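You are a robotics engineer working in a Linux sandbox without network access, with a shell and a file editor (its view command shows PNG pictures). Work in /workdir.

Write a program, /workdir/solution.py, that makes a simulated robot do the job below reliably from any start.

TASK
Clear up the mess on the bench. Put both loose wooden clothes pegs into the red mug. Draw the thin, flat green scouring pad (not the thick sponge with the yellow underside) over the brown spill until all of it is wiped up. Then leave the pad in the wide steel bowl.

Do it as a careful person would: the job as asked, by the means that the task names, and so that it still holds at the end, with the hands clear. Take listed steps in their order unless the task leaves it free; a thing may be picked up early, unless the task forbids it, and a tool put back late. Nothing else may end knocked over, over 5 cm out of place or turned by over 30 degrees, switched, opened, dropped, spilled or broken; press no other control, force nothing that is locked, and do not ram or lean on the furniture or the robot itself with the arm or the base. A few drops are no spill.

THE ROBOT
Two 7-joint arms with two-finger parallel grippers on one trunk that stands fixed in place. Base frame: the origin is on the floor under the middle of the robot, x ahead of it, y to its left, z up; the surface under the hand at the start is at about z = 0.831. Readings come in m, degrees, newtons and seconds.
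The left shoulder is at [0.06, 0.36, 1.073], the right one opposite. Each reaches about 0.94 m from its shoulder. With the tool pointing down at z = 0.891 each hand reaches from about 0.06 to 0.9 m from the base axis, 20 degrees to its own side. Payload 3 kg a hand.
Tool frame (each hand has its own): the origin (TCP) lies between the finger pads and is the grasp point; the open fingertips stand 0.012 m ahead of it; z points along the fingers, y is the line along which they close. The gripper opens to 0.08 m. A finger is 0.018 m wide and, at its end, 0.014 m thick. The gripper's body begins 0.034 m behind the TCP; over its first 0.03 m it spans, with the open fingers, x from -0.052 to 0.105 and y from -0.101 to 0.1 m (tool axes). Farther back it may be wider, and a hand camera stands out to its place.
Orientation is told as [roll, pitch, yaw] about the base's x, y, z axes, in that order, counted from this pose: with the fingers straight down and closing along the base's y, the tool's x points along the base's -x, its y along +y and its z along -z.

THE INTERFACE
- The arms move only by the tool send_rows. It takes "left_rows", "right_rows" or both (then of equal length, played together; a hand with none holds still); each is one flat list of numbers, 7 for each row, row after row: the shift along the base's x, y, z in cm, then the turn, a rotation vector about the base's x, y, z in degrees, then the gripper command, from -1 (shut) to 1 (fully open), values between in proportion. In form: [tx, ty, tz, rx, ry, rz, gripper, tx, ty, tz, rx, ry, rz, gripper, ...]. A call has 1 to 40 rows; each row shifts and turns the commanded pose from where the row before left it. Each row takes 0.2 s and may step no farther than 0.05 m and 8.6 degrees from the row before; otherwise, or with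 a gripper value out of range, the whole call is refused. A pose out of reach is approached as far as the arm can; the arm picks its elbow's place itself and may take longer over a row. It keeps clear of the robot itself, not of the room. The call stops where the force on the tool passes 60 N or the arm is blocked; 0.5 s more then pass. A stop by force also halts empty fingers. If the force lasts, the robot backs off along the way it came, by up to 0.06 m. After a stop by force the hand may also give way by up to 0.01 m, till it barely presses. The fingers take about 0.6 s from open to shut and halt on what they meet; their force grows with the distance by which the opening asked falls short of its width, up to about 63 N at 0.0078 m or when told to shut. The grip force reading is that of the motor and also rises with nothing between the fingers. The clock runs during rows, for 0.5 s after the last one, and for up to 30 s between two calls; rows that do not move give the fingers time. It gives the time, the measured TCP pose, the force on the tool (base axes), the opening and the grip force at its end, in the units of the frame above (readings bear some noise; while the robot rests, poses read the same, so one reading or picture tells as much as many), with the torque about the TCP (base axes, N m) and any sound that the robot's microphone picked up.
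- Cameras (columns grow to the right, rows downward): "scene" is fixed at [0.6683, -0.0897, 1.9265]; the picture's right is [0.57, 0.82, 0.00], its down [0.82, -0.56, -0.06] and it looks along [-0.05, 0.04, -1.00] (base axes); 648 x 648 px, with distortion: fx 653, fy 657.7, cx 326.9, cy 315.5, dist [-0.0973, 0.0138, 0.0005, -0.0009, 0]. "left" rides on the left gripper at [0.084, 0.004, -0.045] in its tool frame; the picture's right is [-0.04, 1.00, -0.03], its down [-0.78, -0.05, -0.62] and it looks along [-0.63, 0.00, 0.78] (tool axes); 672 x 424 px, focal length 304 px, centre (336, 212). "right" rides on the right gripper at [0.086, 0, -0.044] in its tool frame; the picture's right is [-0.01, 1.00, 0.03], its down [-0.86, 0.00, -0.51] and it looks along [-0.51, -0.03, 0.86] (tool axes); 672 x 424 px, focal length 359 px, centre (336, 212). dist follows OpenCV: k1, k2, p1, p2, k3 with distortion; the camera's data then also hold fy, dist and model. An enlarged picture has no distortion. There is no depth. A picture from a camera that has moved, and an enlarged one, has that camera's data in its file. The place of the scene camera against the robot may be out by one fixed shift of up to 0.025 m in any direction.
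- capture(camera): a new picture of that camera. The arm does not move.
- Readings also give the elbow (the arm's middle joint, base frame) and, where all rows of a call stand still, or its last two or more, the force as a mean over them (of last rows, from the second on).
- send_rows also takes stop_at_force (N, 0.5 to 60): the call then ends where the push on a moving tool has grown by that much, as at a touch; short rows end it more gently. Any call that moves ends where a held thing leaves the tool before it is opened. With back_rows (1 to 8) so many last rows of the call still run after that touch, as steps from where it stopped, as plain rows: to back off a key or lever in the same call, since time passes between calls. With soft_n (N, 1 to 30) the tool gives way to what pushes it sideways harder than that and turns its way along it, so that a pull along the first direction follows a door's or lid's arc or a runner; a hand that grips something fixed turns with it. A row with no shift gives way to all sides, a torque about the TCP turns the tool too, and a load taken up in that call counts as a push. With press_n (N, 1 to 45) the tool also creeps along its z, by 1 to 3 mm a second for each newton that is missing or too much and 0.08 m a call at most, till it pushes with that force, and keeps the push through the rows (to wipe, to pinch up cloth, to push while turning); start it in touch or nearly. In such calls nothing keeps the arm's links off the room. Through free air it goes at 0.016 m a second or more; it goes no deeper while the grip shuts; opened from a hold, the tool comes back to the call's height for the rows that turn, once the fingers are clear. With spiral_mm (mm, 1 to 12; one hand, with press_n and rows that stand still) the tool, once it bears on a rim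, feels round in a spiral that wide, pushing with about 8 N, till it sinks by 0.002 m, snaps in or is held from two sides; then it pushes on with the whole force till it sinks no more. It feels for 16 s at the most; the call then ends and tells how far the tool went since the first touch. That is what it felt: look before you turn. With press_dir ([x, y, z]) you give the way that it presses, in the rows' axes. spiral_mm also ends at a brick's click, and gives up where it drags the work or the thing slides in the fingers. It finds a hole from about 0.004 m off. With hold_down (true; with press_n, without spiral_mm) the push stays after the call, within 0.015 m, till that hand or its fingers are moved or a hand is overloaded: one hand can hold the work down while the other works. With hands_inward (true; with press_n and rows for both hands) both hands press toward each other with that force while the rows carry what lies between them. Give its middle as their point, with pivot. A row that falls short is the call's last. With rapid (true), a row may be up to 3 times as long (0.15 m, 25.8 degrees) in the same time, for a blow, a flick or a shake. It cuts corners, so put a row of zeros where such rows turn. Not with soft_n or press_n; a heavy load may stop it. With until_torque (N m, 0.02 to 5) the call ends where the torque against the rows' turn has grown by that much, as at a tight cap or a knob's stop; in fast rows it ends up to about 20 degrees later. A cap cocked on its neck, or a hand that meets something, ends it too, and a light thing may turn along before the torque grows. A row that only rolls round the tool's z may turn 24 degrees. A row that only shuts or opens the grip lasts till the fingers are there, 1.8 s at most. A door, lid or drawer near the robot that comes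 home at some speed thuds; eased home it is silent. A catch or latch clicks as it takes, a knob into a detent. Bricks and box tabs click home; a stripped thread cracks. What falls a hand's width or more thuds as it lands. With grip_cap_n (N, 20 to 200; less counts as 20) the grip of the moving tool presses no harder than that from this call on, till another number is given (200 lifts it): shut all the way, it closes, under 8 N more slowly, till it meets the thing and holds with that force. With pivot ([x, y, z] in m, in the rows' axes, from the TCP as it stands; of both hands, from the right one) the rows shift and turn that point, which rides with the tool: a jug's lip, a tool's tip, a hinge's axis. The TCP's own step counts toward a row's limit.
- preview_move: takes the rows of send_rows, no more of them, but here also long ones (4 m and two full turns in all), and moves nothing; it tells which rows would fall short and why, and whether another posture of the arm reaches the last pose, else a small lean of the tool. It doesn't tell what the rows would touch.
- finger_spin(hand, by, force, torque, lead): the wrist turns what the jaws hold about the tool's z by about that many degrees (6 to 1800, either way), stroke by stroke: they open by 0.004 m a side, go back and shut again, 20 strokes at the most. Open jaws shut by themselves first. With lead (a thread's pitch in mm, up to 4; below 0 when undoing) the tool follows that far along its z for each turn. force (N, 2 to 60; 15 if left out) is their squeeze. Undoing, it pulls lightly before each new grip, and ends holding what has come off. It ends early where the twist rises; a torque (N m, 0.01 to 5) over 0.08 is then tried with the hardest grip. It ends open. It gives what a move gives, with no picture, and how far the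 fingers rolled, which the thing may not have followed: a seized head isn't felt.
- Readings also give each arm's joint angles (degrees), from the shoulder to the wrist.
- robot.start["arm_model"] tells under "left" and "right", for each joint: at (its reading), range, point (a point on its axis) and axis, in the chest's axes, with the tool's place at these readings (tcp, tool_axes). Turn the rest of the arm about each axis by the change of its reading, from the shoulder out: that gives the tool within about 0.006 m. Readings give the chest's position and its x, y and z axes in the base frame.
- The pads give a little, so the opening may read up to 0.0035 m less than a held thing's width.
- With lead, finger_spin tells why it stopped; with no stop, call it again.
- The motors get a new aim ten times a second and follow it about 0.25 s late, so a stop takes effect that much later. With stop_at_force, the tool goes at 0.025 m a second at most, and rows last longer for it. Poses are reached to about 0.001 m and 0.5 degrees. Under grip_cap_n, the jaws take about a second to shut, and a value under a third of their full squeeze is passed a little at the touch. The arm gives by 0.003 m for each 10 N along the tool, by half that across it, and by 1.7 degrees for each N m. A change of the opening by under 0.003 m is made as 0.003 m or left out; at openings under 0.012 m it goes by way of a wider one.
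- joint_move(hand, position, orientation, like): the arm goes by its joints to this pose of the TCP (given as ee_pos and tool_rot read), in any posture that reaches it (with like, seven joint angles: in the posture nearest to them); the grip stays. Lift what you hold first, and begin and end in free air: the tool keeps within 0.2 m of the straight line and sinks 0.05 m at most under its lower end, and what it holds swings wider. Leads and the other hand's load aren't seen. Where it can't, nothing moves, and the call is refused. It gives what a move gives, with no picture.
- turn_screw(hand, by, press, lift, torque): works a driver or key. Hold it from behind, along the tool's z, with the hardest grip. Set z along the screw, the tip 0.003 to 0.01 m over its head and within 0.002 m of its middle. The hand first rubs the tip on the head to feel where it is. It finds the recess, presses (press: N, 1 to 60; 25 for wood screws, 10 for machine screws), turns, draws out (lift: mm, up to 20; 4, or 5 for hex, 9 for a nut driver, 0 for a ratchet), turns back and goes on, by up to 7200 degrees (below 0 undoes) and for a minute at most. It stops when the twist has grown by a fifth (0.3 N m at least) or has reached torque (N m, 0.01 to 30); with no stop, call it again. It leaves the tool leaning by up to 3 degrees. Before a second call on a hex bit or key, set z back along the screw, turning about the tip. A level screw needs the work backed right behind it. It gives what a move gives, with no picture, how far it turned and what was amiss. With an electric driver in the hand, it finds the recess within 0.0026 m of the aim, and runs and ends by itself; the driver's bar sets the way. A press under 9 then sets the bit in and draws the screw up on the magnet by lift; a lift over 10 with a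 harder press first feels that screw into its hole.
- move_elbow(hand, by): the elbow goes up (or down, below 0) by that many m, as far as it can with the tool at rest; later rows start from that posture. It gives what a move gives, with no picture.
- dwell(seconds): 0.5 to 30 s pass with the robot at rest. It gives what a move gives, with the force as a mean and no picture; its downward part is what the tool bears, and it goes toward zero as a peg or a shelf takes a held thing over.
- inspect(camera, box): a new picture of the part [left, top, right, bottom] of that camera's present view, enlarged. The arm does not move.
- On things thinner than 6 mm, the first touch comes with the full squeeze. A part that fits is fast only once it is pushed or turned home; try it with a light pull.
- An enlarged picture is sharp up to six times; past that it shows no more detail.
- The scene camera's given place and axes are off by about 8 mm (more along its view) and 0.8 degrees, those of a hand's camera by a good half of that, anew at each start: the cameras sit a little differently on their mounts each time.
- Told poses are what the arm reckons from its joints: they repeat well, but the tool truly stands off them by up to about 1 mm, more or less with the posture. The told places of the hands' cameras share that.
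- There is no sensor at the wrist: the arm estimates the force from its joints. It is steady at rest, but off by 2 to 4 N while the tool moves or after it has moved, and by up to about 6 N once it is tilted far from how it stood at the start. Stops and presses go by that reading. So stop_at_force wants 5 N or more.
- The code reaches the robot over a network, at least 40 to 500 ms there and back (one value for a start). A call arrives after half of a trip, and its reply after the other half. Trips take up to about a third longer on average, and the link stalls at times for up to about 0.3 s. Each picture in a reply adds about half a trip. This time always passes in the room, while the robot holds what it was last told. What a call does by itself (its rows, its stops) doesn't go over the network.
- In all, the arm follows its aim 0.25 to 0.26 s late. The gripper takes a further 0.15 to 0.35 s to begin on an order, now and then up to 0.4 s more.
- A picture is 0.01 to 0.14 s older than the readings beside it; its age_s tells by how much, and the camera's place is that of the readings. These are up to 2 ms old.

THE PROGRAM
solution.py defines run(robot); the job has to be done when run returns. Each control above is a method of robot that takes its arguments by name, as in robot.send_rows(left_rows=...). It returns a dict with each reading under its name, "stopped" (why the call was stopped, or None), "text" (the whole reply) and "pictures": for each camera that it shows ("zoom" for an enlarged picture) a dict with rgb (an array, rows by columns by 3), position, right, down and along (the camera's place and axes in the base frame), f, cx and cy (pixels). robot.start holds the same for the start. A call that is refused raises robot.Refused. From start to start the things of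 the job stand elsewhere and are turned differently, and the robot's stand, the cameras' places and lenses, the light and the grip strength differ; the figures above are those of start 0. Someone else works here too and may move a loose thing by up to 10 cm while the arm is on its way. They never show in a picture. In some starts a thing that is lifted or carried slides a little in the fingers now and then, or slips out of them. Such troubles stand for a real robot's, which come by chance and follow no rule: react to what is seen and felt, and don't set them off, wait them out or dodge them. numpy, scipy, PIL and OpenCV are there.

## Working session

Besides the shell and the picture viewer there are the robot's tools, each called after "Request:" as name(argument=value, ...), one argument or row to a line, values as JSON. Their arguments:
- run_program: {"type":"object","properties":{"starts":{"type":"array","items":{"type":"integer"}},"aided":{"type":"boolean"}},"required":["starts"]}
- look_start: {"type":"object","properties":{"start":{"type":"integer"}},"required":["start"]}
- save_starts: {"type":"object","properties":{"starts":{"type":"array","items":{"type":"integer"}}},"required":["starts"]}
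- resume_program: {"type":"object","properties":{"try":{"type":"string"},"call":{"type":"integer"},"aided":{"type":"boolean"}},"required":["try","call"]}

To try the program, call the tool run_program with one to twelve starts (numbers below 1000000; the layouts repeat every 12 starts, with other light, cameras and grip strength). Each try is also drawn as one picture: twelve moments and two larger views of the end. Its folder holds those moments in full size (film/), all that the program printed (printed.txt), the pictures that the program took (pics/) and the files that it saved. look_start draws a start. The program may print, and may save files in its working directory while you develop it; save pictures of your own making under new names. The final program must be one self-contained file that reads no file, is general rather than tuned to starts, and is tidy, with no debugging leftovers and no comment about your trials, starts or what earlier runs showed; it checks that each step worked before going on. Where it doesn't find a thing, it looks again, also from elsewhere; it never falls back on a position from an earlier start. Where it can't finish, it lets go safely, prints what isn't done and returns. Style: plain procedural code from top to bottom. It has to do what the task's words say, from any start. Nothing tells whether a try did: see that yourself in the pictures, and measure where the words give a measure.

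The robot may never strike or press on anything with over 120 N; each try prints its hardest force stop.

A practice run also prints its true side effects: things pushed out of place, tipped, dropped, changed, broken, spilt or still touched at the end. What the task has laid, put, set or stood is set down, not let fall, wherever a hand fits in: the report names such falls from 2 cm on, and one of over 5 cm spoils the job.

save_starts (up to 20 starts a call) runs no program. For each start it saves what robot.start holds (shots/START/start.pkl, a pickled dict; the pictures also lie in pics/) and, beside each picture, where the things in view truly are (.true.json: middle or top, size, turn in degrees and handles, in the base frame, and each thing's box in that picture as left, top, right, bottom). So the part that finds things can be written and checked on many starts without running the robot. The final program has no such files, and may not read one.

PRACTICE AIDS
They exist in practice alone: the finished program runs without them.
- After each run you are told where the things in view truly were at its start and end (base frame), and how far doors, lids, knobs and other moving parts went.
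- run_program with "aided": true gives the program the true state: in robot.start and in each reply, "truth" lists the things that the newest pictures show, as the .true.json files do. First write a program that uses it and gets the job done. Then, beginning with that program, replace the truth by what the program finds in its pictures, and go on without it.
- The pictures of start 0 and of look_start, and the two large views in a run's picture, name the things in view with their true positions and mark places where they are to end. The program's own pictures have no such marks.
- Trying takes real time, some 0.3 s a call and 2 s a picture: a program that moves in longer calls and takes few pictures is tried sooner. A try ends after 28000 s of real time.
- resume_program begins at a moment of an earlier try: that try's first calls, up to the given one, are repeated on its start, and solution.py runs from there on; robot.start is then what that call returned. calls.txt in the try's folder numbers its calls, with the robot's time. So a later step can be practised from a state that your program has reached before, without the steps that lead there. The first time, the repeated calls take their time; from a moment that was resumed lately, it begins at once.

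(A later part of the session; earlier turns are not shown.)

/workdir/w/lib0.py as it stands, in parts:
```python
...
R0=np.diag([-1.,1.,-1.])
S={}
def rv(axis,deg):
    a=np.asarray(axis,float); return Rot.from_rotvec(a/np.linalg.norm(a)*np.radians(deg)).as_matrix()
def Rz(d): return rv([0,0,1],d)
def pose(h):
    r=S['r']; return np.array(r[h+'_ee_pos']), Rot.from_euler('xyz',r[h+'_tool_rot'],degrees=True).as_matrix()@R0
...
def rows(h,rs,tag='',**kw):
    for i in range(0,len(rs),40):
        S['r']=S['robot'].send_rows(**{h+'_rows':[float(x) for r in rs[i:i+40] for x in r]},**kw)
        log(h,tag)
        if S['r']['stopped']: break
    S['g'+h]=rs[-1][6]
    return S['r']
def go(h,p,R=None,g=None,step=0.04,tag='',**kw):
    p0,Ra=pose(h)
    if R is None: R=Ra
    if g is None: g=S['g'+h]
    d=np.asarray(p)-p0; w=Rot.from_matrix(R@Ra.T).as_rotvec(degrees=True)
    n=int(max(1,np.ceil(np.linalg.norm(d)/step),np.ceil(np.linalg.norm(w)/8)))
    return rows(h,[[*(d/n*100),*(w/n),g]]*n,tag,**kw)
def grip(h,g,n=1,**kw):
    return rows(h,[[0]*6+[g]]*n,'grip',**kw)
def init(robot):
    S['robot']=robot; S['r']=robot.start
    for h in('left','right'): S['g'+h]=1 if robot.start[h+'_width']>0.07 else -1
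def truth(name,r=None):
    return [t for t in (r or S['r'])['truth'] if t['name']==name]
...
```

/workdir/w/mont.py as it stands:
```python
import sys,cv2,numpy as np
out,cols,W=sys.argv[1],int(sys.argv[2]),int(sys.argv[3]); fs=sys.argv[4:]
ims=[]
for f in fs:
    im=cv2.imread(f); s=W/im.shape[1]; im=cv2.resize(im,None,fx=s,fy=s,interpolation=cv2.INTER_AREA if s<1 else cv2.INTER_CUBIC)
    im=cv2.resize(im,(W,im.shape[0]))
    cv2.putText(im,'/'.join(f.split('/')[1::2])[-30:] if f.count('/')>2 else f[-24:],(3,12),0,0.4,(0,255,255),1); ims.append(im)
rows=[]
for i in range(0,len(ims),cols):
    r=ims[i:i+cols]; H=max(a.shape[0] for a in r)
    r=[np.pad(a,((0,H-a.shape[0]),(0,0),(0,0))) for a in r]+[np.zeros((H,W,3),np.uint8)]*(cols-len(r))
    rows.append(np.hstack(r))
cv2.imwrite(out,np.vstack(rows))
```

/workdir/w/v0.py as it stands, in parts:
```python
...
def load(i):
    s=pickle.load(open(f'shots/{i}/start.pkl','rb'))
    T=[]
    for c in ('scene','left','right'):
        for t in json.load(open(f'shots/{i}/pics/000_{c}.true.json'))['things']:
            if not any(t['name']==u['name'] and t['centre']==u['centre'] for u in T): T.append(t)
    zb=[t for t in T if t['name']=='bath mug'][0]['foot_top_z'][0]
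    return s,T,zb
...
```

View /workdir/w/a.png

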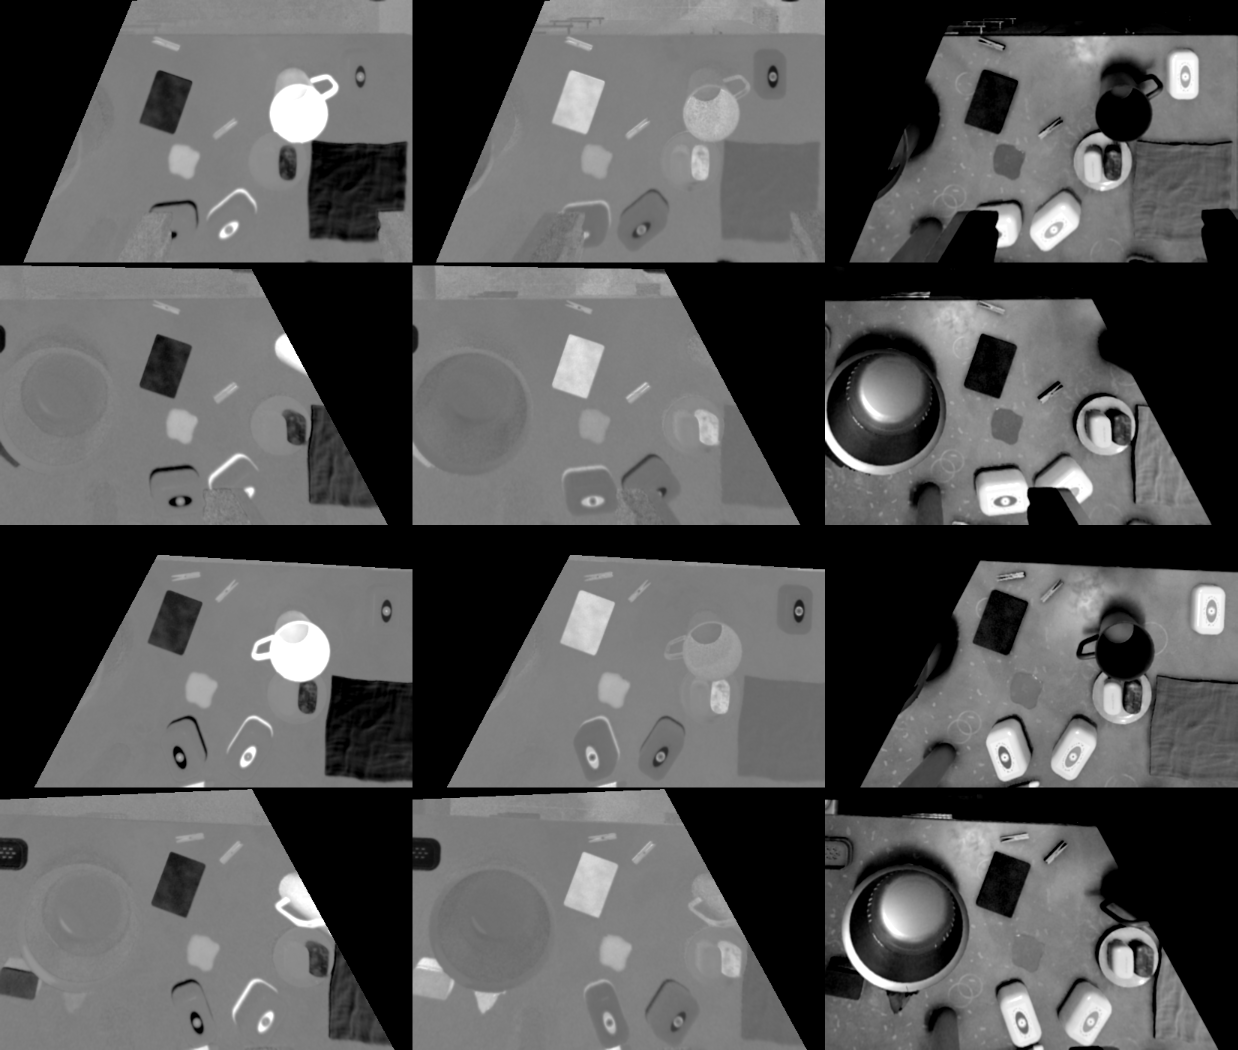

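```bash
cd /workdir; cat > w/e4.py <<'EOF'
import io,contextlib
def padtruth():
    for cam in('left','right','scene'):
        t=truth('scouring pad',S['robot'].capture(camera=cam))
        if t: return t[0]
def padpose():
    pad=padtruth()
    c=np.array(pad['centre']); k=np.array(pad['corners'])
    e=k[0]-k[3]
    if np.linalg.norm(e)<0.12: e=k[1]-k[0]
    yaw=(np.degrees(np.arctan2(e[1],e[0]))+90)%180-90
    return c,yaw
def run(robot):
    with open('log.txt','w') as f, contextlib.redirect_stdout(f): run2(robot)
def run2(robot):
    init(robot)
    zb=truth('bath mug',robot.start)[0]['foot_top_z'][0]
    go('left',[0.43,0.3,zb+0.46],R0); go('right',[0.43,-0.3,zb+0.46],R0)
    pickle.dump([robot.capture(camera=c) for c in('left','right','scene')],open('survey.pkl','wb'))
    if robot.start['left_ee_pos'][0]==0.5028:
        p0,Ra=pose('left')
        for yaw,pitch,r in[(-20,0,0.77),(-20,0,0.79),(-20,0,0.81),(-20,-20,0.85),(-20,-20,0.87),(-200,35,0.87),(-200,35,0.89),(-200,35,0.91)]:
            p=np.array([0.06+r*np.cos(0.349),0.36-r*np.sin(0.349),0.85])
            rs=[0,0,-10,0,0,yaw/2,1, 0,0,-10,0,0,yaw/2,1, *((p-p0+[0,0,0.3])*100),*(Rz(yaw)[:,1]*pitch),1, 0,0,-10,0,0,0,1]
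            o=robot.preview_move(left_rows=[float(x) for x in rs]); print('PREV',yaw,pitch,r,o)
    h='right'
    for name,dyaw,off,roll,press,cap in [('long20',90,0,0,20,200),('edgeS',0,0.015,-3,12,200),('edgeL',90,0.04,-3,12,200),('edgeSpos',0,0.015,-3,0,200)]:
        c,yaw=padpose()
        R=Rz(yaw+dyaw)@rv([1,0,0],roll)@R0
        c=c+off*Rz(yaw+dyaw)[:,1]
        print('=====',name,c.round(3),yaw)
        go(h,[c[0],c[1],zb+0.09],R,g=1)
        go(h,[c[0],c[1],zb+0.028],R)
        go(h,[c[0],c[1],zb],R,step=0.003,stop_at_force=6,tag='touch')
        if press:
            grip(h,1,n=3,press_n=press)
            grip(h,-1,n=4,press_n=press,grip_cap_n=cap)
        else:
            rows(h,[[0,0,-0.25,0,0,0,1],[0]*6+[1]]+[[0]*6+[g] for g in np.linspace(0.7,-1,7)],'grip')
        go(h,[c[0],c[1],zb+0.11],R,step=0.02,tag='lift')
        print('PAD',padtruth())
        go(h,[c[0],c[1],zb+0.035],R,step=0.03)
        grip(h,1)
        go(h,[c[0],c[1],zb+0.09],R)
EOF
cat w/lib0.py w/e4.py > solution.py
```

```text
(no output)
```

Request:
run_program(
  starts=[1,3,10,24,13,15],
  aided=true,
)

```text
start 1: the program ran to its end; ended at 92 s after 56 calls; force stops 0; side effects: scourer is still touched; scourer was laid on the spill, not wiped over it; picture: runs/007_start1/film.png
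truly, at the start (base frame, m): clothes peg middle [0.626, 0.069, 0.834], turned -157.0 degrees; bath mug middle [0.544, 0.214, 0.887], turned 64.0 degrees; clothes peg middle [0.532, -0.121, 0.834], turned -154.0 degrees; scouring pad middle [0.678, -0.025, 0.833]; steel bowl middle [0.701, -0.348, 0.875], turned 178.0 degrees; peg jaw middle [0.53, -0.128, 0.833], turned to -0.0 degrees (shut 0.0, open 14.0); peg jaw middle [0.624, 0.062, 0.833], turned to -0.0 degrees (shut 0.0, open 14.0); soap box lid middle [0.658, 0.387, 0.842], turned 160.0 degrees
truly, at the end (base frame, m): clothes peg middle [0.626, 0.069, 0.834], turned -157.0 degrees; bath mug middle [0.544, 0.214, 0.887], turned 64.0 degrees; clothes peg middle [0.532, -0.121, 0.834], turned -154.0 degrees; scouring pad middle [0.625, -0.055, 0.928]; steel bowl middle [0.701, -0.348, 0.875], turned 178.0 degrees; peg jaw middle [0.624, 0.062, 0.833], turned to -0.0 degrees (shut 0.0, open 14.0); peg jaw middle [0.53, -0.128, 0.833], turned to -0.0 degrees (shut 0.0, open 14.0); bar of soap middle [0.836, 0.18, 0.845], turned -179.0 degrees; soap saucer middle [0.835, 0.205, 0.835], turned 178.0 degrees; bar of soap middle [0.834, 0.231, 0.845], turned 176.0 degrees; soap box lid middle [0.988, -0.116, 0.855], turned -93.0 degrees; soap box middle [0.988, -0.116, 0.84], turned -93.0 degrees; soap box lid middle [1.006, 0.085, 0.855], turned -103.0 degrees; khaki wiping cloth middle [0.858, -0.377, 0.801], its own corners [[0.827, -0.295, 0.713], [0.844, -0.42, 0.702], [0.877, -0.467, 0.829], [0.887, -0.337, 0.829]], 18% lying open; soap box middle [1.006, 0.085, 0.84], turned -103.0 degrees; steel tumbler middle [1.005, -0.265, 0.879], turned 178.0 degrees
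truly, parts that move: peg jaw turns from 0 (shut) to 14 (open) degrees: -0 at the start, -0 to -0 on the way, -0 at the end; peg jaw turns from 0 (shut) to 14 (open) degrees: -0 at the start, -0 to -0 on the way, -0 at the end; peg jaw turns from 0 (shut) to 14 (open) degrees: -0 at the start, -0 to -0 on the way, -0 at the end; top bench chest drawer slides from 0 (shut) to 535 (open) mm: -0 at the start, -0 to -0 on the way, -0 at the end

start 3: the program ran to its end; ended at 84 s after 48 calls; force stops 0; side effects: scourer is still touched; scourer was laid on the spill, not wiped over it; picture: runs/007_start3/film.png
truly, at the start (base frame, m): clothes peg middle [0.803, -0.113, 0.837], turned -24.0 degrees; bath mug middle [0.657, 0.23, 0.89], turned -154.0 degrees; clothes peg middle [0.599, 0.105, 0.837], turned -9.0 degrees; scouring pad middle [0.625, -0.089, 0.836]; steel bowl middle [0.711, -0.325, 0.878], turned 177.0 degrees; soap box middle [0.578, -0.548, 0.843], turned -93.0 degrees; peg jaw middle [0.605, 0.11, 0.836], turned to -0.0 degrees (shut 0.0, open 14.0); bar of soap middle [0.854, 0.252, 0.848], turned 175.0 degrees; bar of soap middle [0.855, 0.2, 0.848], turned 180.0 degrees; bench lamp switch rocker middle [0.863, -0.649, 1.099], turned to 7.0 degrees (shut -7.0, open 7.0); sponge middle [0.804, -0.521, 0.848]; soap saucer middle [0.854, 0.226, 0.838], turned 177.0 degrees; soap box lid middle [0.643, 0.49, 0.845], turned -144.0 degrees
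truly, at the end (base frame, m): clothes peg middle [0.803, -0.113, 0.837], turned -24.0 degrees; bath mug middle [0.657, 0.23, 0.89], turned -154.0 degrees; clothes peg middle [0.599, 0.105, 0.837], turned -9.0 degrees; scouring pad middle [0.58, -0.122, 0.922]; steel bowl middle [0.711, -0.325, 0.878], turned 177.0 degrees; peg jaw middle [0.81, -0.109, 0.836], turned to -0.0 degrees (shut 0.0, open 14.0); peg jaw middle [0.605, 0.11, 0.836], turned to -0.0 degrees (shut 0.0, open 14.0); khaki wiping cloth middle [0.867, -0.357, 0.804], its own corners [[0.838, -0.274, 0.716], [0.852, -0.399, 0.705], [0.885, -0.447, 0.832], [0.897, -0.317, 0.832]], 18% lying open; bar of soap middle [0.855, 0.2, 0.848], turned 180.0 degrees; soap box middle [0.578, -0.548, 0.843], turned -93.0 degrees; second bench chest drawer middle [0.776, -0.34, 0.587], slid to 0.0 (shut 0.0, open 0.535)
truly, parts that move: peg jaw turns from 0 (shut) to 14 (open) degrees: -0 at the start, -0 to -0 on the way, -0 at the end; bench lamp switch rocker turns from -7 (shut) to 7 (open) degrees: 7 at the start, 7 to 7 on the way, 7 at the end; peg jaw turns from 0 (shut) to 14 (open) degrees: -0 at the start, -0 to -0 on the way, -0 at the end; peg jaw turns from 0 (shut) to 14 (open) degrees: -0 at the start, -0 to -0 on the way, -0 at the end; top bench chest drawer slides from 0 (shut) to 535 (open) mm: 0 at the start, 0 to 0 on the way, 0 at the end; second bench chest drawer slides from 0 (shut) to 535 (open) mm: 0 at the start, 0 to 0 on the way, 0 at the end

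start 10: the program ran to its end; ended at 82 s after 48 calls; force stops 0; side effects: scourer is still touched; scourer was laid on the spill, not wiped over it; picture: runs/007_start10/film.png
truly, at the start (base frame, m): clothes peg middle [0.639, 0.167, 0.836], turned -133.0 degrees; bath mug middle [0.6, 0.289, 0.889], turned -37.0 degrees; clothes peg middle [0.745, 0.143, 0.836], turned 84.0 degrees; scouring pad middle [0.642, -0.054, 0.835]; steel bowl middle [0.72, -0.287, 0.877], turned -177.0 degrees; peg jaw middle [0.64, 0.16, 0.835], turned to -0.0 degrees (shut 0.0, open 14.0)
truly, at the end (base frame, m): clothes peg middle [0.639, 0.167, 0.836], turned -133.0 degrees; bath mug middle [0.6, 0.289, 0.889], turned -37.0 degrees; clothes peg middle [0.745, 0.143, 0.836], turned 84.0 degrees; scouring pad middle [0.595, -0.09, 0.929]; steel bowl middle [0.72, -0.287, 0.877], turned -177.0 degrees; peg jaw middle [0.64, 0.16, 0.835], turned to -0.0 degrees (shut 0.0, open 14.0); peg jaw middle [0.74, 0.148, 0.835], turned to -0.0 degrees (shut 0.0, open 14.0); khaki wiping cloth middle [0.878, -0.303, 0.803], its own corners [[0.84, -0.224, 0.716], [0.867, -0.347, 0.704], [0.905, -0.392, 0.831], [0.904, -0.261, 0.831]], 18% lying open; bar of soap middle [0.81, 0.25, 0.847], turned -174.0 degrees; steel tumbler middle [1.015, -0.179, 0.881], turned -177.0 degrees; soap saucer middle [0.807, 0.275, 0.837], turned -177.0 degrees; soap box lid middle [1.022, -0.042, 0.857], turned -88.0 degrees; soap box lid middle [0.967, 0.124, 0.857], turned -48.0 degrees; soap box middle [1.022, -0.042, 0.842], turned -88.0 degrees; soap box middle [0.967, 0.124, 0.842], turned -48.0 degrees; second bench chest drawer middle [0.786, -0.296, 0.587],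 slid to 0.0 (shut 0.0, open 0.535)
truly, parts that move: peg jaw turns from 0 (shut) to 14 (open) degrees: -0 at the start, -0 to -0 on the way, -0 at the end; peg jaw turns from 0 (shut) to 14 (open) degrees: -0 at the start, -0 to -0 on the way, -0 at the end; peg jaw turns from 0 (shut) to 14 (open) degrees: -0 at the start, -0 to -0 on the way, -0 at the end; top bench chest drawer slides from 0 (shut) to 535 (open) mm: 0 at the start, 0 to 0 on the way, 0 at the end; second bench chest drawer slides from 0 (shut) to 535 (open) mm: 0 at the start, 0 to 0 on the way, 0 at the end

start 24: the program ran to its end; ended at 79 s after 48 calls; force stops 0; side effects: scourer is still touched; scourer was laid on the spill, not wiped over it; picture: runs/007_start24/film.png
truly, at the start (base frame, m): clothes peg middle [0.747, 0.051, 0.836], turned -52.0 degrees; bath mug middle [0.622, 0.251, 0.89], turned -62.0 degrees; clothes peg middle [0.523, -0.107, 0.836], turned 70.0 degrees; scouring pad middle [0.678, -0.107, 0.836]; steel bowl middle [0.723, -0.365, 0.877], turned -180.0 degrees; peg jaw middle [0.519, -0.101, 0.836], turned to -0.0 degrees (shut 0.0, open 14.0)
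truly, at the end (base frame, m): clothes peg middle [0.747, 0.051, 0.836], turned -52.0 degrees; bath mug middle [0.622, 0.251, 0.89], turned -62.0 degrees; clothes peg middle [0.523, -0.107, 0.836], turned 70.0 degrees; scouring pad middle [0.62, -0.136, 0.924]; steel bowl middle [0.723, -0.365, 0.877], turned -180.0 degrees; peg jaw middle [0.519, -0.101, 0.836], turned to -0.0 degrees (shut 0.0, open 14.0); peg jaw middle [0.754, 0.051, 0.836], turned to -0.0 degrees (shut 0.0, open 14.0); top bench chest drawer middle [0.789, -0.376, 0.718], slid to -0.0 (shut 0.0, open 0.535); khaki wiping cloth middle [0.869, -0.381, 0.806], its own corners [[0.847, -0.307, 0.715], [0.865, -0.428, 0.705], [0.889, -0.465, 0.881], [0.806, -0.314, 0.835]], 14% lying open; soap box lid middle [0.987, -0.085, 0.857], turned -84.0 degrees; soap box middle [0.987, -0.085, 0.842], turned -84.0 degrees; bar of soap middle [0.834, 0.168, 0.848], turned -177.0 degrees; soap saucer middle [0.832, 0.193, 0.838], turned -180.0 degrees; soap box lid middle [0.974, 0.071, 0.857], turned -51.0 degrees; soap box middle [0.974, 0.071, 0.842], turned -51.0 degrees; bar of soap middle [0.83, 0.219, 0.848], turned 178.0 degrees
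truly, parts that move: peg jaw turns from 0 (shut) to 14 (open) degrees: -0 at the start, -0 to -0 on the way, -0 at the end; peg jaw turns from 0 (shut) to 14 (open) degrees: -0 at the start, -0 to -0 on the way, -0 at the end; peg jaw turns from 0 (shut) to 14 (open) degrees: -0 at the start, -0 to -0 on the way, -0 at the end; top bench chest drawer slides from 0 (shut) to 535 (open) mm: -0 at the start, -0 to -0 on the way, -0 at the end; second bench chest drawer slides from 0 (shut) to 535 (open) mm: 0 at the start, 0 to 0 on the way, 0 at the end

start 13: the program ran to its end; ended at 84 s after 48 calls; force stops 0; side effects: scourer is still touched; scourer was laid on the spill, not wiped over it; picture: runs/007_start13/film.png
truly, at the start (base frame, m): clothes peg middle [0.626, 0.069, 0.834], turned -157.0 degrees; bath mug middle [0.544, 0.214, 0.887], turned 64.0 degrees; clothes peg middle [0.532, -0.121, 0.834], turned -154.0 degrees; scouring pad middle [0.678, -0.025, 0.833]; steel bowl middle [0.701, -0.348, 0.875], turned 178.0 degrees; peg jaw middle [0.624, 0.062, 0.833], turned to -0.0 degrees (shut 0.0, open 14.0); soap box lid middle [0.658, 0.387, 0.842], turned 160.0 degrees; peg jaw middle [0.53, -0.128, 0.833], turned to -0.0 degrees (shut 0.0, open 14.0); bar of soap middle [0.834, 0.231, 0.845], turned 176.0 degrees; bar of soap middle [0.836, 0.18, 0.845], turned -179.0 degrees; soap saucer middle [0.835, 0.205, 0.835], turned 178.0 degrees
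truly, at the end (base frame, m): clothes peg middle [0.626, 0.069, 0.834], turned -157.0 degrees; bath mug middle [0.544, 0.214, 0.887], turned 64.0 degrees; clothes peg middle [0.532, -0.121, 0.834], turned -154.0 degrees; scouring pad middle [0.628, -0.059, 0.924]; steel bowl middle [0.701, -0.348, 0.875], turned 178.0 degrees; peg jaw middle [0.53, -0.128, 0.833], turned to -0.0 degrees (shut 0.0, open 14.0); peg jaw middle [0.624, 0.062, 0.833], turned to -0.0 degrees (shut 0.0, open 14.0); bar of soap middle [0.836, 0.18, 0.845], turned -179.0 degrees; soap saucer middle [0.835, 0.205, 0.835], turned 178.0 degrees; bar of soap middle [0.834, 0.231, 0.845], turned 176.0 degrees; soap box lid middle [0.988, -0.116, 0.855], turned -93.0 degrees; soap box middle [0.988, -0.116, 0.84], turned -93.0 degrees; top bench chest drawer middle [0.767, -0.362, 0.715], slid to -0.0 (shut 0.0, open 0.535); soap box lid middle [1.006, 0.085, 0.855], turned -103.0 degrees; khaki wiping cloth middle [0.858, -0.377, 0.801], its own corners [[0.827, -0.295, 0.713], [0.844, -0.42, 0.702], [0.877, -0.467, 0.829], [0.887, -0.337, 0.829]], 18% lying open; soap box middle [1.006, 0.085, 0.84], turned -103.0 degrees
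truly, parts that move: peg jaw turns from 0 (shut) to 14 (open) degrees: -0 at the start, -0 to -0 on the way, -0 at the end; peg jaw turns from 0 (shut) to 14 (open) degrees: -0 at the start, -0 to -0 on the way, -0 at the end; peg jaw turns from 0 (shut) to 14 (open) degrees: -0 at the start, -0 to -0 on the way, -0 at the end; top bench chest drawer slides from 0 (shut) to 535 (open) mm: -0 at the start, -0 to -0 on the way, -0 at the end

start 15: the program ran to its end; ended at 83 s after 48 calls; force stops 0; side effects: scourer is still touched; scourer was laid on the spill, not wiped over it; picture: runs/007_start15/film.png
truly, at the start (base frame, m): clothes peg middle [0.803, -0.112, 0.837], turned -24.0 degrees; bath mug middle [0.657, 0.231, 0.89], turned -154.0 degrees; clothes peg middle [0.599, 0.105, 0.837], turned -9.0 degrees; scouring pad middle [0.625, -0.089, 0.836]; steel bowl middle [0.711, -0.325, 0.878], turned 177.0 degrees
truly, at the end (base frame, m): clothes peg middle [0.803, -0.112, 0.837], turned -24.0 degrees; bath mug middle [0.657, 0.231, 0.89], turned -154.0 degrees; clothes peg middle [0.599, 0.105, 0.837], turned -9.0 degrees; scouring pad middle [0.574, -0.122, 0.925]; steel bowl middle [0.711, -0.325, 0.878], turned 177.0 degrees; peg jaw middle [0.605, 0.11, 0.836], turned to -0.0 degrees (shut 0.0, open 14.0); peg jaw middle [0.81, -0.109, 0.836], turned to -0.0 degrees (shut 0.0, open 14.0); khaki wiping cloth middle [0.867, -0.356, 0.804], its own corners [[0.838, -0.274, 0.716], [0.852, -0.399, 0.705], [0.885, -0.447, 0.832], [0.897, -0.317, 0.832]], 18% lying open; bar of soap middle [0.855, 0.201, 0.848], turned 180.0 degrees; soap box middle [0.578, -0.548, 0.843], turned -93.0 degrees; second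 bench chest drawer middle [0.776, -0.339, 0.587], slid to 0.0 (shut 0.0, open 0.535)
truly, parts that move: peg jaw turns from 0 (shut) to 14 (open) degrees: -0 at the start, -0 to -0 on the way, -0 at the end; peg jaw turns from 0 (shut) to 14 (open) degrees: -0 at the start, -0 to -0 on the way, -0 at the end; top bench chest drawer slides from 0 (shut) to 535 (open) mm: -0 at the start, -0 to -0 on the way, -0 at the end; second bench chest drawer slides from 0 (shut) to 535 (open) mm: 0 at the start, 0 to 0 on the way, 0 at the end; right bench cupboard door turns from 0 (shut) to 108 (open) degrees: 0 at the start, 0 to 0 on the way, 0 at the end
```

```bash
cd /workdir; ls -la --time-style=full-iso runs/005*/film.png; grep -h PREV runs/005*/log.txt | cut -c1-420; for r in runs/005*; do echo $r; grep -E '^(==|lift|PAD)' -B0 $r/log.txt | sed -E "s/\[[-0-9., ]{35,}\]//; s/'corners.*\]\]//; s/lift.* w /w /; s/'name': 'scouring pad', //" | cut -c1-70 | paste - - - ; done
```

```text
runs/005*ls: cannot access 'runs/005*/film.png': No such file or directory
grep: runs/005*/log.txt: No such file or directory
grep: runs/005*/log.txt: No such file or directory
```

```bash
cd /workdir; ls runs/007_start1; grep -h PREV runs/007*/log.txt | cut -c1-420; for r in runs/007*; do echo $r; grep -E '^(==|lift|PAD)' $r/log.txt | sed -E "s/\[[-0-9., ]{35,}\]//; s/'corners.*\]\]//; s/lift.* w /w /; s/'name': 'scouring pad', //; s/(=== [a-zA-Z0-9]* .*\]).*/\1/" | cut -c1-60 | paste - - - ; done; python3 w/mont.py w/a.png 3 440 $(for r in runs/007*; do ls $r/film/*|tail -1; done)
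```

```text
calls.txt
film
film.png
log.txt
pics
printed.txt
solution.py
survey.pkl
PREV -20 0 0.77 {'stopped': None, 'text': 'every row is in reach', 'every row is in reach': '', 'truth': [{'name': 'clothes peg', 'centre': [0.626, 0.069, 0.834], 'size': [0.072, 0.009, 0.01], 'yaw': -157.0, 'tilt': 2, 'foot_top_z': [0.828, 0.839]}, {'name': 'bath mug', 'centre': [0.544, 0.214, 0.887], 'size': [0.162, 0.115, 0.118], 'yaw': 64.0, 'tilt': 0, 'foot_top_z': [0.828, 0.946]}, {'name': 'clothes peg', 'centr
PREV -20 0 0.79 {'stopped': None, 'text': 'every row is in reach', 'every row is in reach': '', 'truth': [{'name': 'clothes peg', 'centre': [0.626, 0.069, 0.834], 'size': [0.072, 0.009, 0.01], 'yaw': -157.0, 'tilt': 2, 'foot_top_z': [0.828, 0.839]}, {'name': 'bath mug', 'centre': [0.544, 0.214, 0.887], 'size': [0.162, 0.115, 0.118], 'yaw': 64.0, 'tilt': 0, 'foot_top_z': [0.828, 0.946]}, {'name': 'clothes peg', 'centr
PREV -20 0 0.81 {'stopped': None, 'text': 'left hand would fall short: row 3, 4 (row 3: the arm is stretched; short by 0.008 m and 0.0 degrees; no clear posture reaches the last pose from here; it does with the tool turned by [13.0, -27.0, 0.0] degrees about the base axes)', 'left hand would fall short': 'row 3, 4 (row 3: the arm is stretched; short by 0.008 m and 0.0 degrees; no clear posture reaches the last pose f
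PREV -20 -20 0.85 {'stopped': None, 'text': 'every row is in reach', 'every row is in reach': '', 'truth': [{'name': 'clothes peg', 'centre': [0.626, 0.069, 0.834], 'size': [0.072, 0.009, 0.01], 'yaw': -157.0, 'tilt': 2, 'foot_top_z': [0.828, 0.839]}, {'name': 'bath mug', 'centre': [0.544, 0.214, 0.887], 'size': [0.162, 0.115, 0.118], 'yaw': 64.0, 'tilt': 0, 'foot_top_z': [0.828, 0.946]}, {'name': 'clothes peg', 'cen
PREV -20 -20 0.87 {'stopped': None, 'text': 'every row is in reach', 'every row is in reach': '', 'truth': [{'name': 'clothes peg', 'centre': [0.626, 0.069, 0.834], 'size': [0.072, 0.009, 0.01], 'yaw': -157.0, 'tilt': 2, 'foot_top_z': [0.828, 0.839]}, {'name': 'bath mug', 'centre': [0.544, 0.214, 0.887], 'size': [0.162, 0.115, 0.118], 'yaw': 64.0, 'tilt': 0, 'foot_top_z': [0.828, 0.946]}, {'name': 'clothes peg', 'cen
PREV -200 35 0.87 {'stopped': None, 'text': 'every row is in reach', 'every row is in reach': '', 'truth': [{'name': 'clothes peg', 'centre': [0.626, 0.069, 0.834], 'size': [0.072, 0.009, 0.01], 'yaw': -157.0, 'tilt': 2, 'foot_top_z': [0.828, 0.839]}, {'name': 'bath mug', 'centre': [0.544, 0.214, 0.887], 'size': [0.162, 0.115, 0.118], 'yaw': 64.0, 'tilt': 0, 'foot_top_z': [0.828, 0.946]}, {'name': 'clothes peg', 'cen
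PREV -200 35 0.89 {'stopped': None, 'text': 'every row is in reach', 'every row is in reach': '', 'truth': [{'name': 'clothes peg', 'centre': [0.626, 0.069, 0.834], 'size': [0.072, 0.009, 0.01], 'yaw': -157.0, 'tilt': 2, 'foot_top_z': [0.828, 0.839]}, {'name': 'bath mug', 'centre': [0.544, 0.214, 0.887], 'size': [0.162, 0.115, 0.118], 'yaw': 64.0, 'tilt': 0, 'foot_top_z': [0.828, 0.946]}, {'name': 'clothes peg', 'cen
PREV -200 35 0.91 {'stopped': None, 'text': 'left hand would fall short: row 4 (row 4: the arm is stretched; short by 0.038 m and 0.0 degrees; no clear posture reaches the last pose from here)', 'left hand would fall short': 'row 4 (row 4: the arm is stretched; short by 0.038 m and 0.0 degrees; no clear posture reaches the last pose from here)', 'truth': [{'name': 'clothes peg', 'centre': [0.626, 0.069, 0.834], 'size
runs/007_start1
===== long20 [ 0.678 -0.025  0.833]	w 0.0029 g 51.0  None []	PAD {'centre': [0.675, -0.026, 0.905], , 'top_z': 0.942}
===== edgeS [ 0.66  -0.027  0.908]	w 0.0059 g 7.9  None []	PAD {'centre': [0.66, -0.027, 0.928], , 'top_z': 0.966}
===== edgeL [ 0.642 -0.062  0.921]	w 0.0027 g 51.4  None []	PAD {'centre': [0.64, -0.06, 0.94], , 'top_z': 0.974}
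===== edgeSpos [ 0.626 -0.057  0.926]	w 0.0023 g 51.2  None []	PAD {'centre': [0.624, -0.055, 0.946], , 'top_z': 0.978}
runs/007_start10
===== long20 [ 0.642 -0.054  0.835]	w 0.0042 g 24.1  None []	PAD {'centre': [0.64, -0.056, 0.911], , 'top_z': 0.947}
===== edgeS [ 0.621 -0.051  0.924]	w 0.0067 g 6.4  None []	PAD {'centre': [0.622, -0.053, 0.939], , 'top_z': 0.974}
===== edgeL [ 0.611 -0.089  0.927]	w 0.0029 g 37.9  None []	PAD {'centre': [0.609, -0.086, 0.939], , 'top_z': 0.975}
===== edgeSpos [ 0.597 -0.09   0.925]	w 0.0029 g 38.4  None []	PAD {'centre': [0.596, -0.09, 0.948], , 'top_z': 0.981}
runs/007_start13
===== long20 [ 0.678 -0.025  0.833]	w 0.008 g 7.0  None []	PAD {'centre': [0.676, -0.025, 0.905], , 'top_z': 0.942}
===== edgeS [ 0.662 -0.026  0.917]	w 0.0067 g 6.2  None []	PAD {'centre': [0.664, -0.029, 0.935], , 'top_z': 0.97}
===== edgeL [ 0.644 -0.062  0.922]	w 0.0067 g 6.0  None []	PAD {'centre': [0.643, -0.062, 0.938], , 'top_z': 0.972}
===== edgeSpos [ 0.629 -0.06   0.922]	w 0.0029 g 33.1  None []	PAD {'centre': [0.628, -0.06, 0.943], , 'top_z': 0.977}
runs/007_start15
===== long20 [ 0.625 -0.089  0.836]	w 0.0053 g 15.7  None []	PAD {'centre': [0.621, -0.091, 0.908], , 'top_z': 0.945}
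===== edgeS [ 0.603 -0.084  0.918]	w 0.0035 g 24.0  None []	PAD {'centre': [0.604, -0.087, 0.937], , 'top_z': 0.973}
===== edgeL [ 0.59  -0.122  0.924]	w 0.0035 g 24.1  None []	PAD {'centre': [0.589, -0.121, 0.936], , 'top_z': 0.972}
===== edgeSpos [ 0.575 -0.122  0.924]	w 0.0037 g 24.1  None []	PAD {'centre': [0.574, -0.123, 0.945], , 'top_z': 0.979}
runs/007_start24
===== long20 [ 0.678 -0.107  0.836]	w 0.0032 g 42.2  None []	PAD {'centre': [0.674, -0.109, 0.908], , 'top_z': 0.945}
===== edgeS [ 0.656 -0.1    0.919]	w 0.0064 g 7.0  None []	PAD {'centre': [0.656, -0.104, 0.938], , 'top_z': 0.974}
===== edgeL [ 0.639 -0.137  0.926]	w 0.0064 g 6.3  None []	PAD {'centre': [0.638, -0.133, 0.938], , 'top_z': 0.974}
===== edgeSpos [ 0.624 -0.136  0.926]	w 0.0028 g 41.8  None []	PAD {'centre': [0.622, -0.136, 0.945], , 'top_z': 0.979}
runs/007_start3
===== long20 [ 0.625 -0.089  0.836]	w 0.0024 g 62.1  None []	PAD {'centre': [0.623, -0.091, 0.911], , 'top_z': 0.947}
===== edgeS [ 0.605 -0.084  0.912]	w 0.0044 g 16.8  None []	PAD {'centre': [0.606, -0.086, 0.933], , 'top_z': 0.969}
===== edgeL [ 0.595 -0.123  0.921]	w 0.0042 g 18.8  None []	PAD {'centre': [0.593, -0.121, 0.935], , 'top_z': 0.971}
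===== edgeSpos [ 0.58  -0.122  0.921]	w 0.004 g 20.6  None []	PAD {'centre': [0.581, -0.123, 0.941], , 'top_z': 0.976}
```

View /workdir/runs/007_start1/film.png

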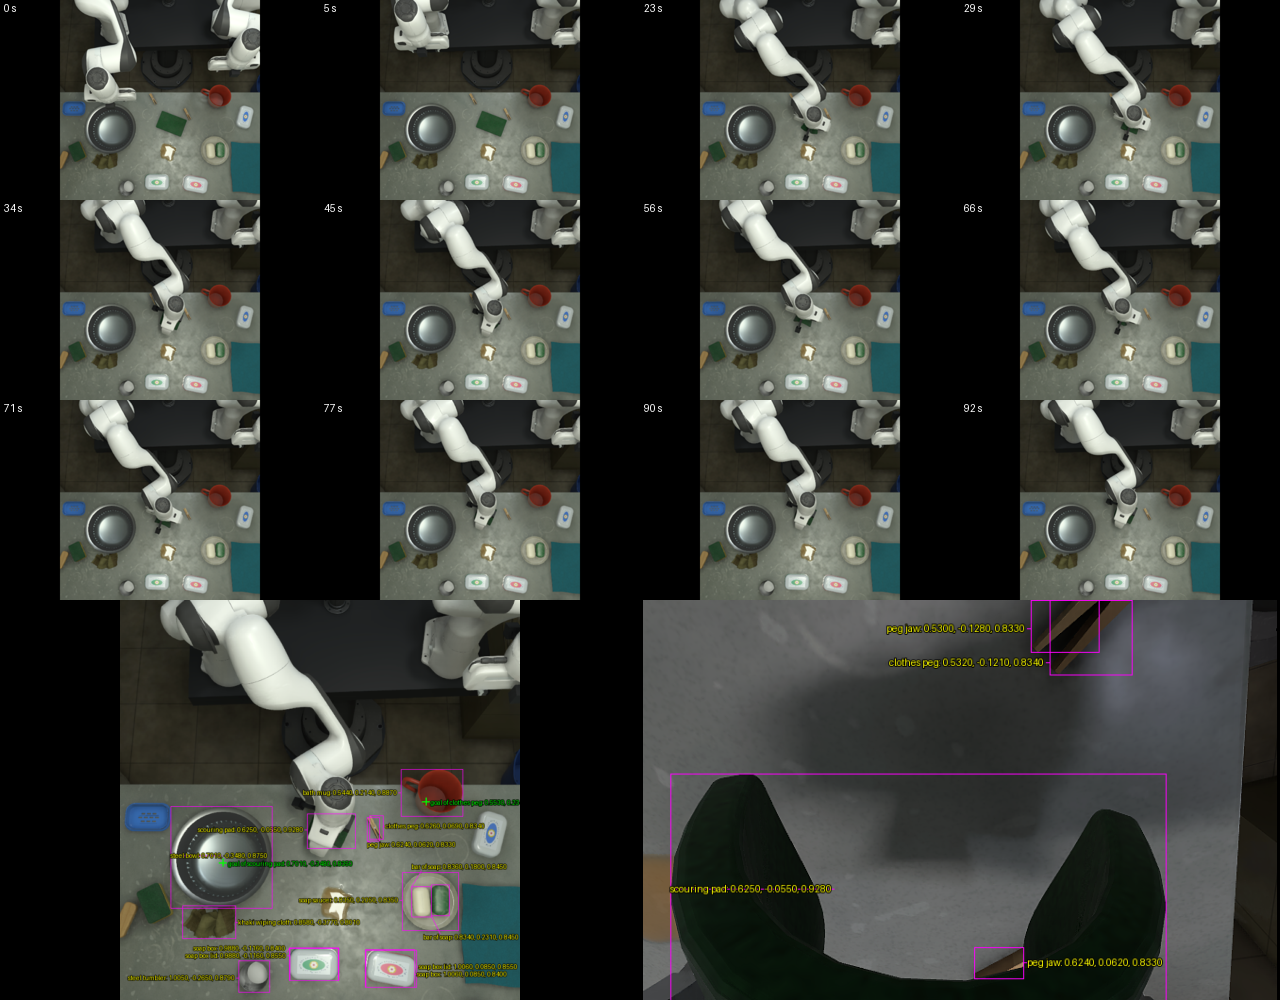

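```bash
cd /workdir; python3 - <<'EOF'
import pickle
ids={tuple(pickle.load(open(f'shots/{i}/start.pkl','rb'))['left_ee_pos'][:2]):i for i in range(60)}
open('w/ids.py','w').write('IDS='+repr(ids)+'\ndef start_id(robot):\n    p=robot.start["left_ee_pos"]\n    return IDS[min(IDS,key=lambda k:abs(k[0]-p[0])+abs(k[1]-p[1]))]\n')
EOF
cat > w/e5.py <<'EOF'
import io,contextlib
def padtruth():
    for cam in('left','right','scene'):
        t=truth('scouring pad',S['robot'].capture(camera=cam))
        if t: return t[0]
def padpose():
    pad=padtruth()
    c=np.array(pad['centre']); k=np.array(pad['corners'])
    e=k[0]-k[3]
    if np.linalg.norm(e)<0.12: e=k[1]-k[0]
    yaw=(np.degrees(np.arctan2(e[1],e[0]))+90)%180-90
    return c,yaw
def show(tag,zb):
    t=truth('scouring pad',S['robot'].capture(camera='right')) or [padtruth()]
    t=t[0]; p=pose('right')[0]
    print('PAD',tag,'tcp',round((p[2]-zb)*1e3),'c',np.round((np.array(t['centre'])-[p[0],p[1],zb])*1e3),'corn',np.round((np.array(t['corners'])[:,2]-zb)*1e3),'top',round((t['top_z']-zb)*1e3),'w',S['r']['right_width'],S['r']['right_grip_force'])
    return t
def run(robot):
    with open('log.txt','w') as f, contextlib.redirect_stdout(f): run2(robot)
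def run2(robot):
    init(robot)
    zb=truth('bath mug',robot.start)[0]['foot_top_z'][0]; bowl=truth('steel bowl',robot.start)[0]['centre']
    v={25:'A',26:'A',27:'A',37:'B',38:'B',39:'B',49:'C',50:'C',51:'C',22:'D',36:'D',14:'D'}[start_id(robot)]
    go('left',[0.43,0.3,zb+0.46],R0); go('right',[0.43,-0.3,zb+0.46],R0)
    pickle.dump([robot.capture(camera=c) for c in('left','right','scene')],open('survey.pkl','wb'))
    h='right'
    for k in range(3):
        dyaw,off,roll,press,g0={'A':(90,0,0,20,1),'B':(90,0,0,15,1),'C':(90,0,0,20,0.6),'D':(90,0.055,-3,12,1)}[v]
        c,yaw=padpose()
        R=Rz(yaw+dyaw)@rv([1,0,0],roll)@R0
        c=c+off*Rz(yaw+dyaw)[:,1]
        print('=====',v,k)
        go(h,[c[0],c[1],zb+0.13],R,g=g0)
        go(h,[c[0],c[1],zb+0.028],R)
        go(h,[c[0],c[1],zb],R,step=0.003,stop_at_force=6,tag='touch')
        grip(h,g0,n=3,press_n=press)
        grip(h,-1,n=4,press_n=press)
        go(h,[c[0],c[1],zb+(0.11 if k<2 else 0.22)],R,step=0.03,tag='lift')
        show('lifted',zb)
        fl=zb
        if k==2:
            c=np.array(bowl)+off*0.4*Rz(yaw+dyaw)[:,1]; fl=zb+0.005
            go(h,[c[0],c[1],zb+0.22],R)
        go(h,[c[0],c[1],fl+0.058],R,step=0.03)
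        show('down',zb)
        if v=='A': grip(h,1)
        else: rows(h,[[0,0,-0.3*(i>1),0,0,0,g] for i,g in enumerate(np.linspace(-0.7,1,8))],'open')
        show('open',zb)
        go(h,[c[0],c[1],zb+0.14],R)
        t=show('up',zb)
        if k==2:
            robot.dwell(seconds=2); show('later',zb)
        if t['centre'][2]>zb+0.06: return
EOF
cat w/lib0.py w/ids.py w/e5.py > solution.py
```

```text
(no output)
```

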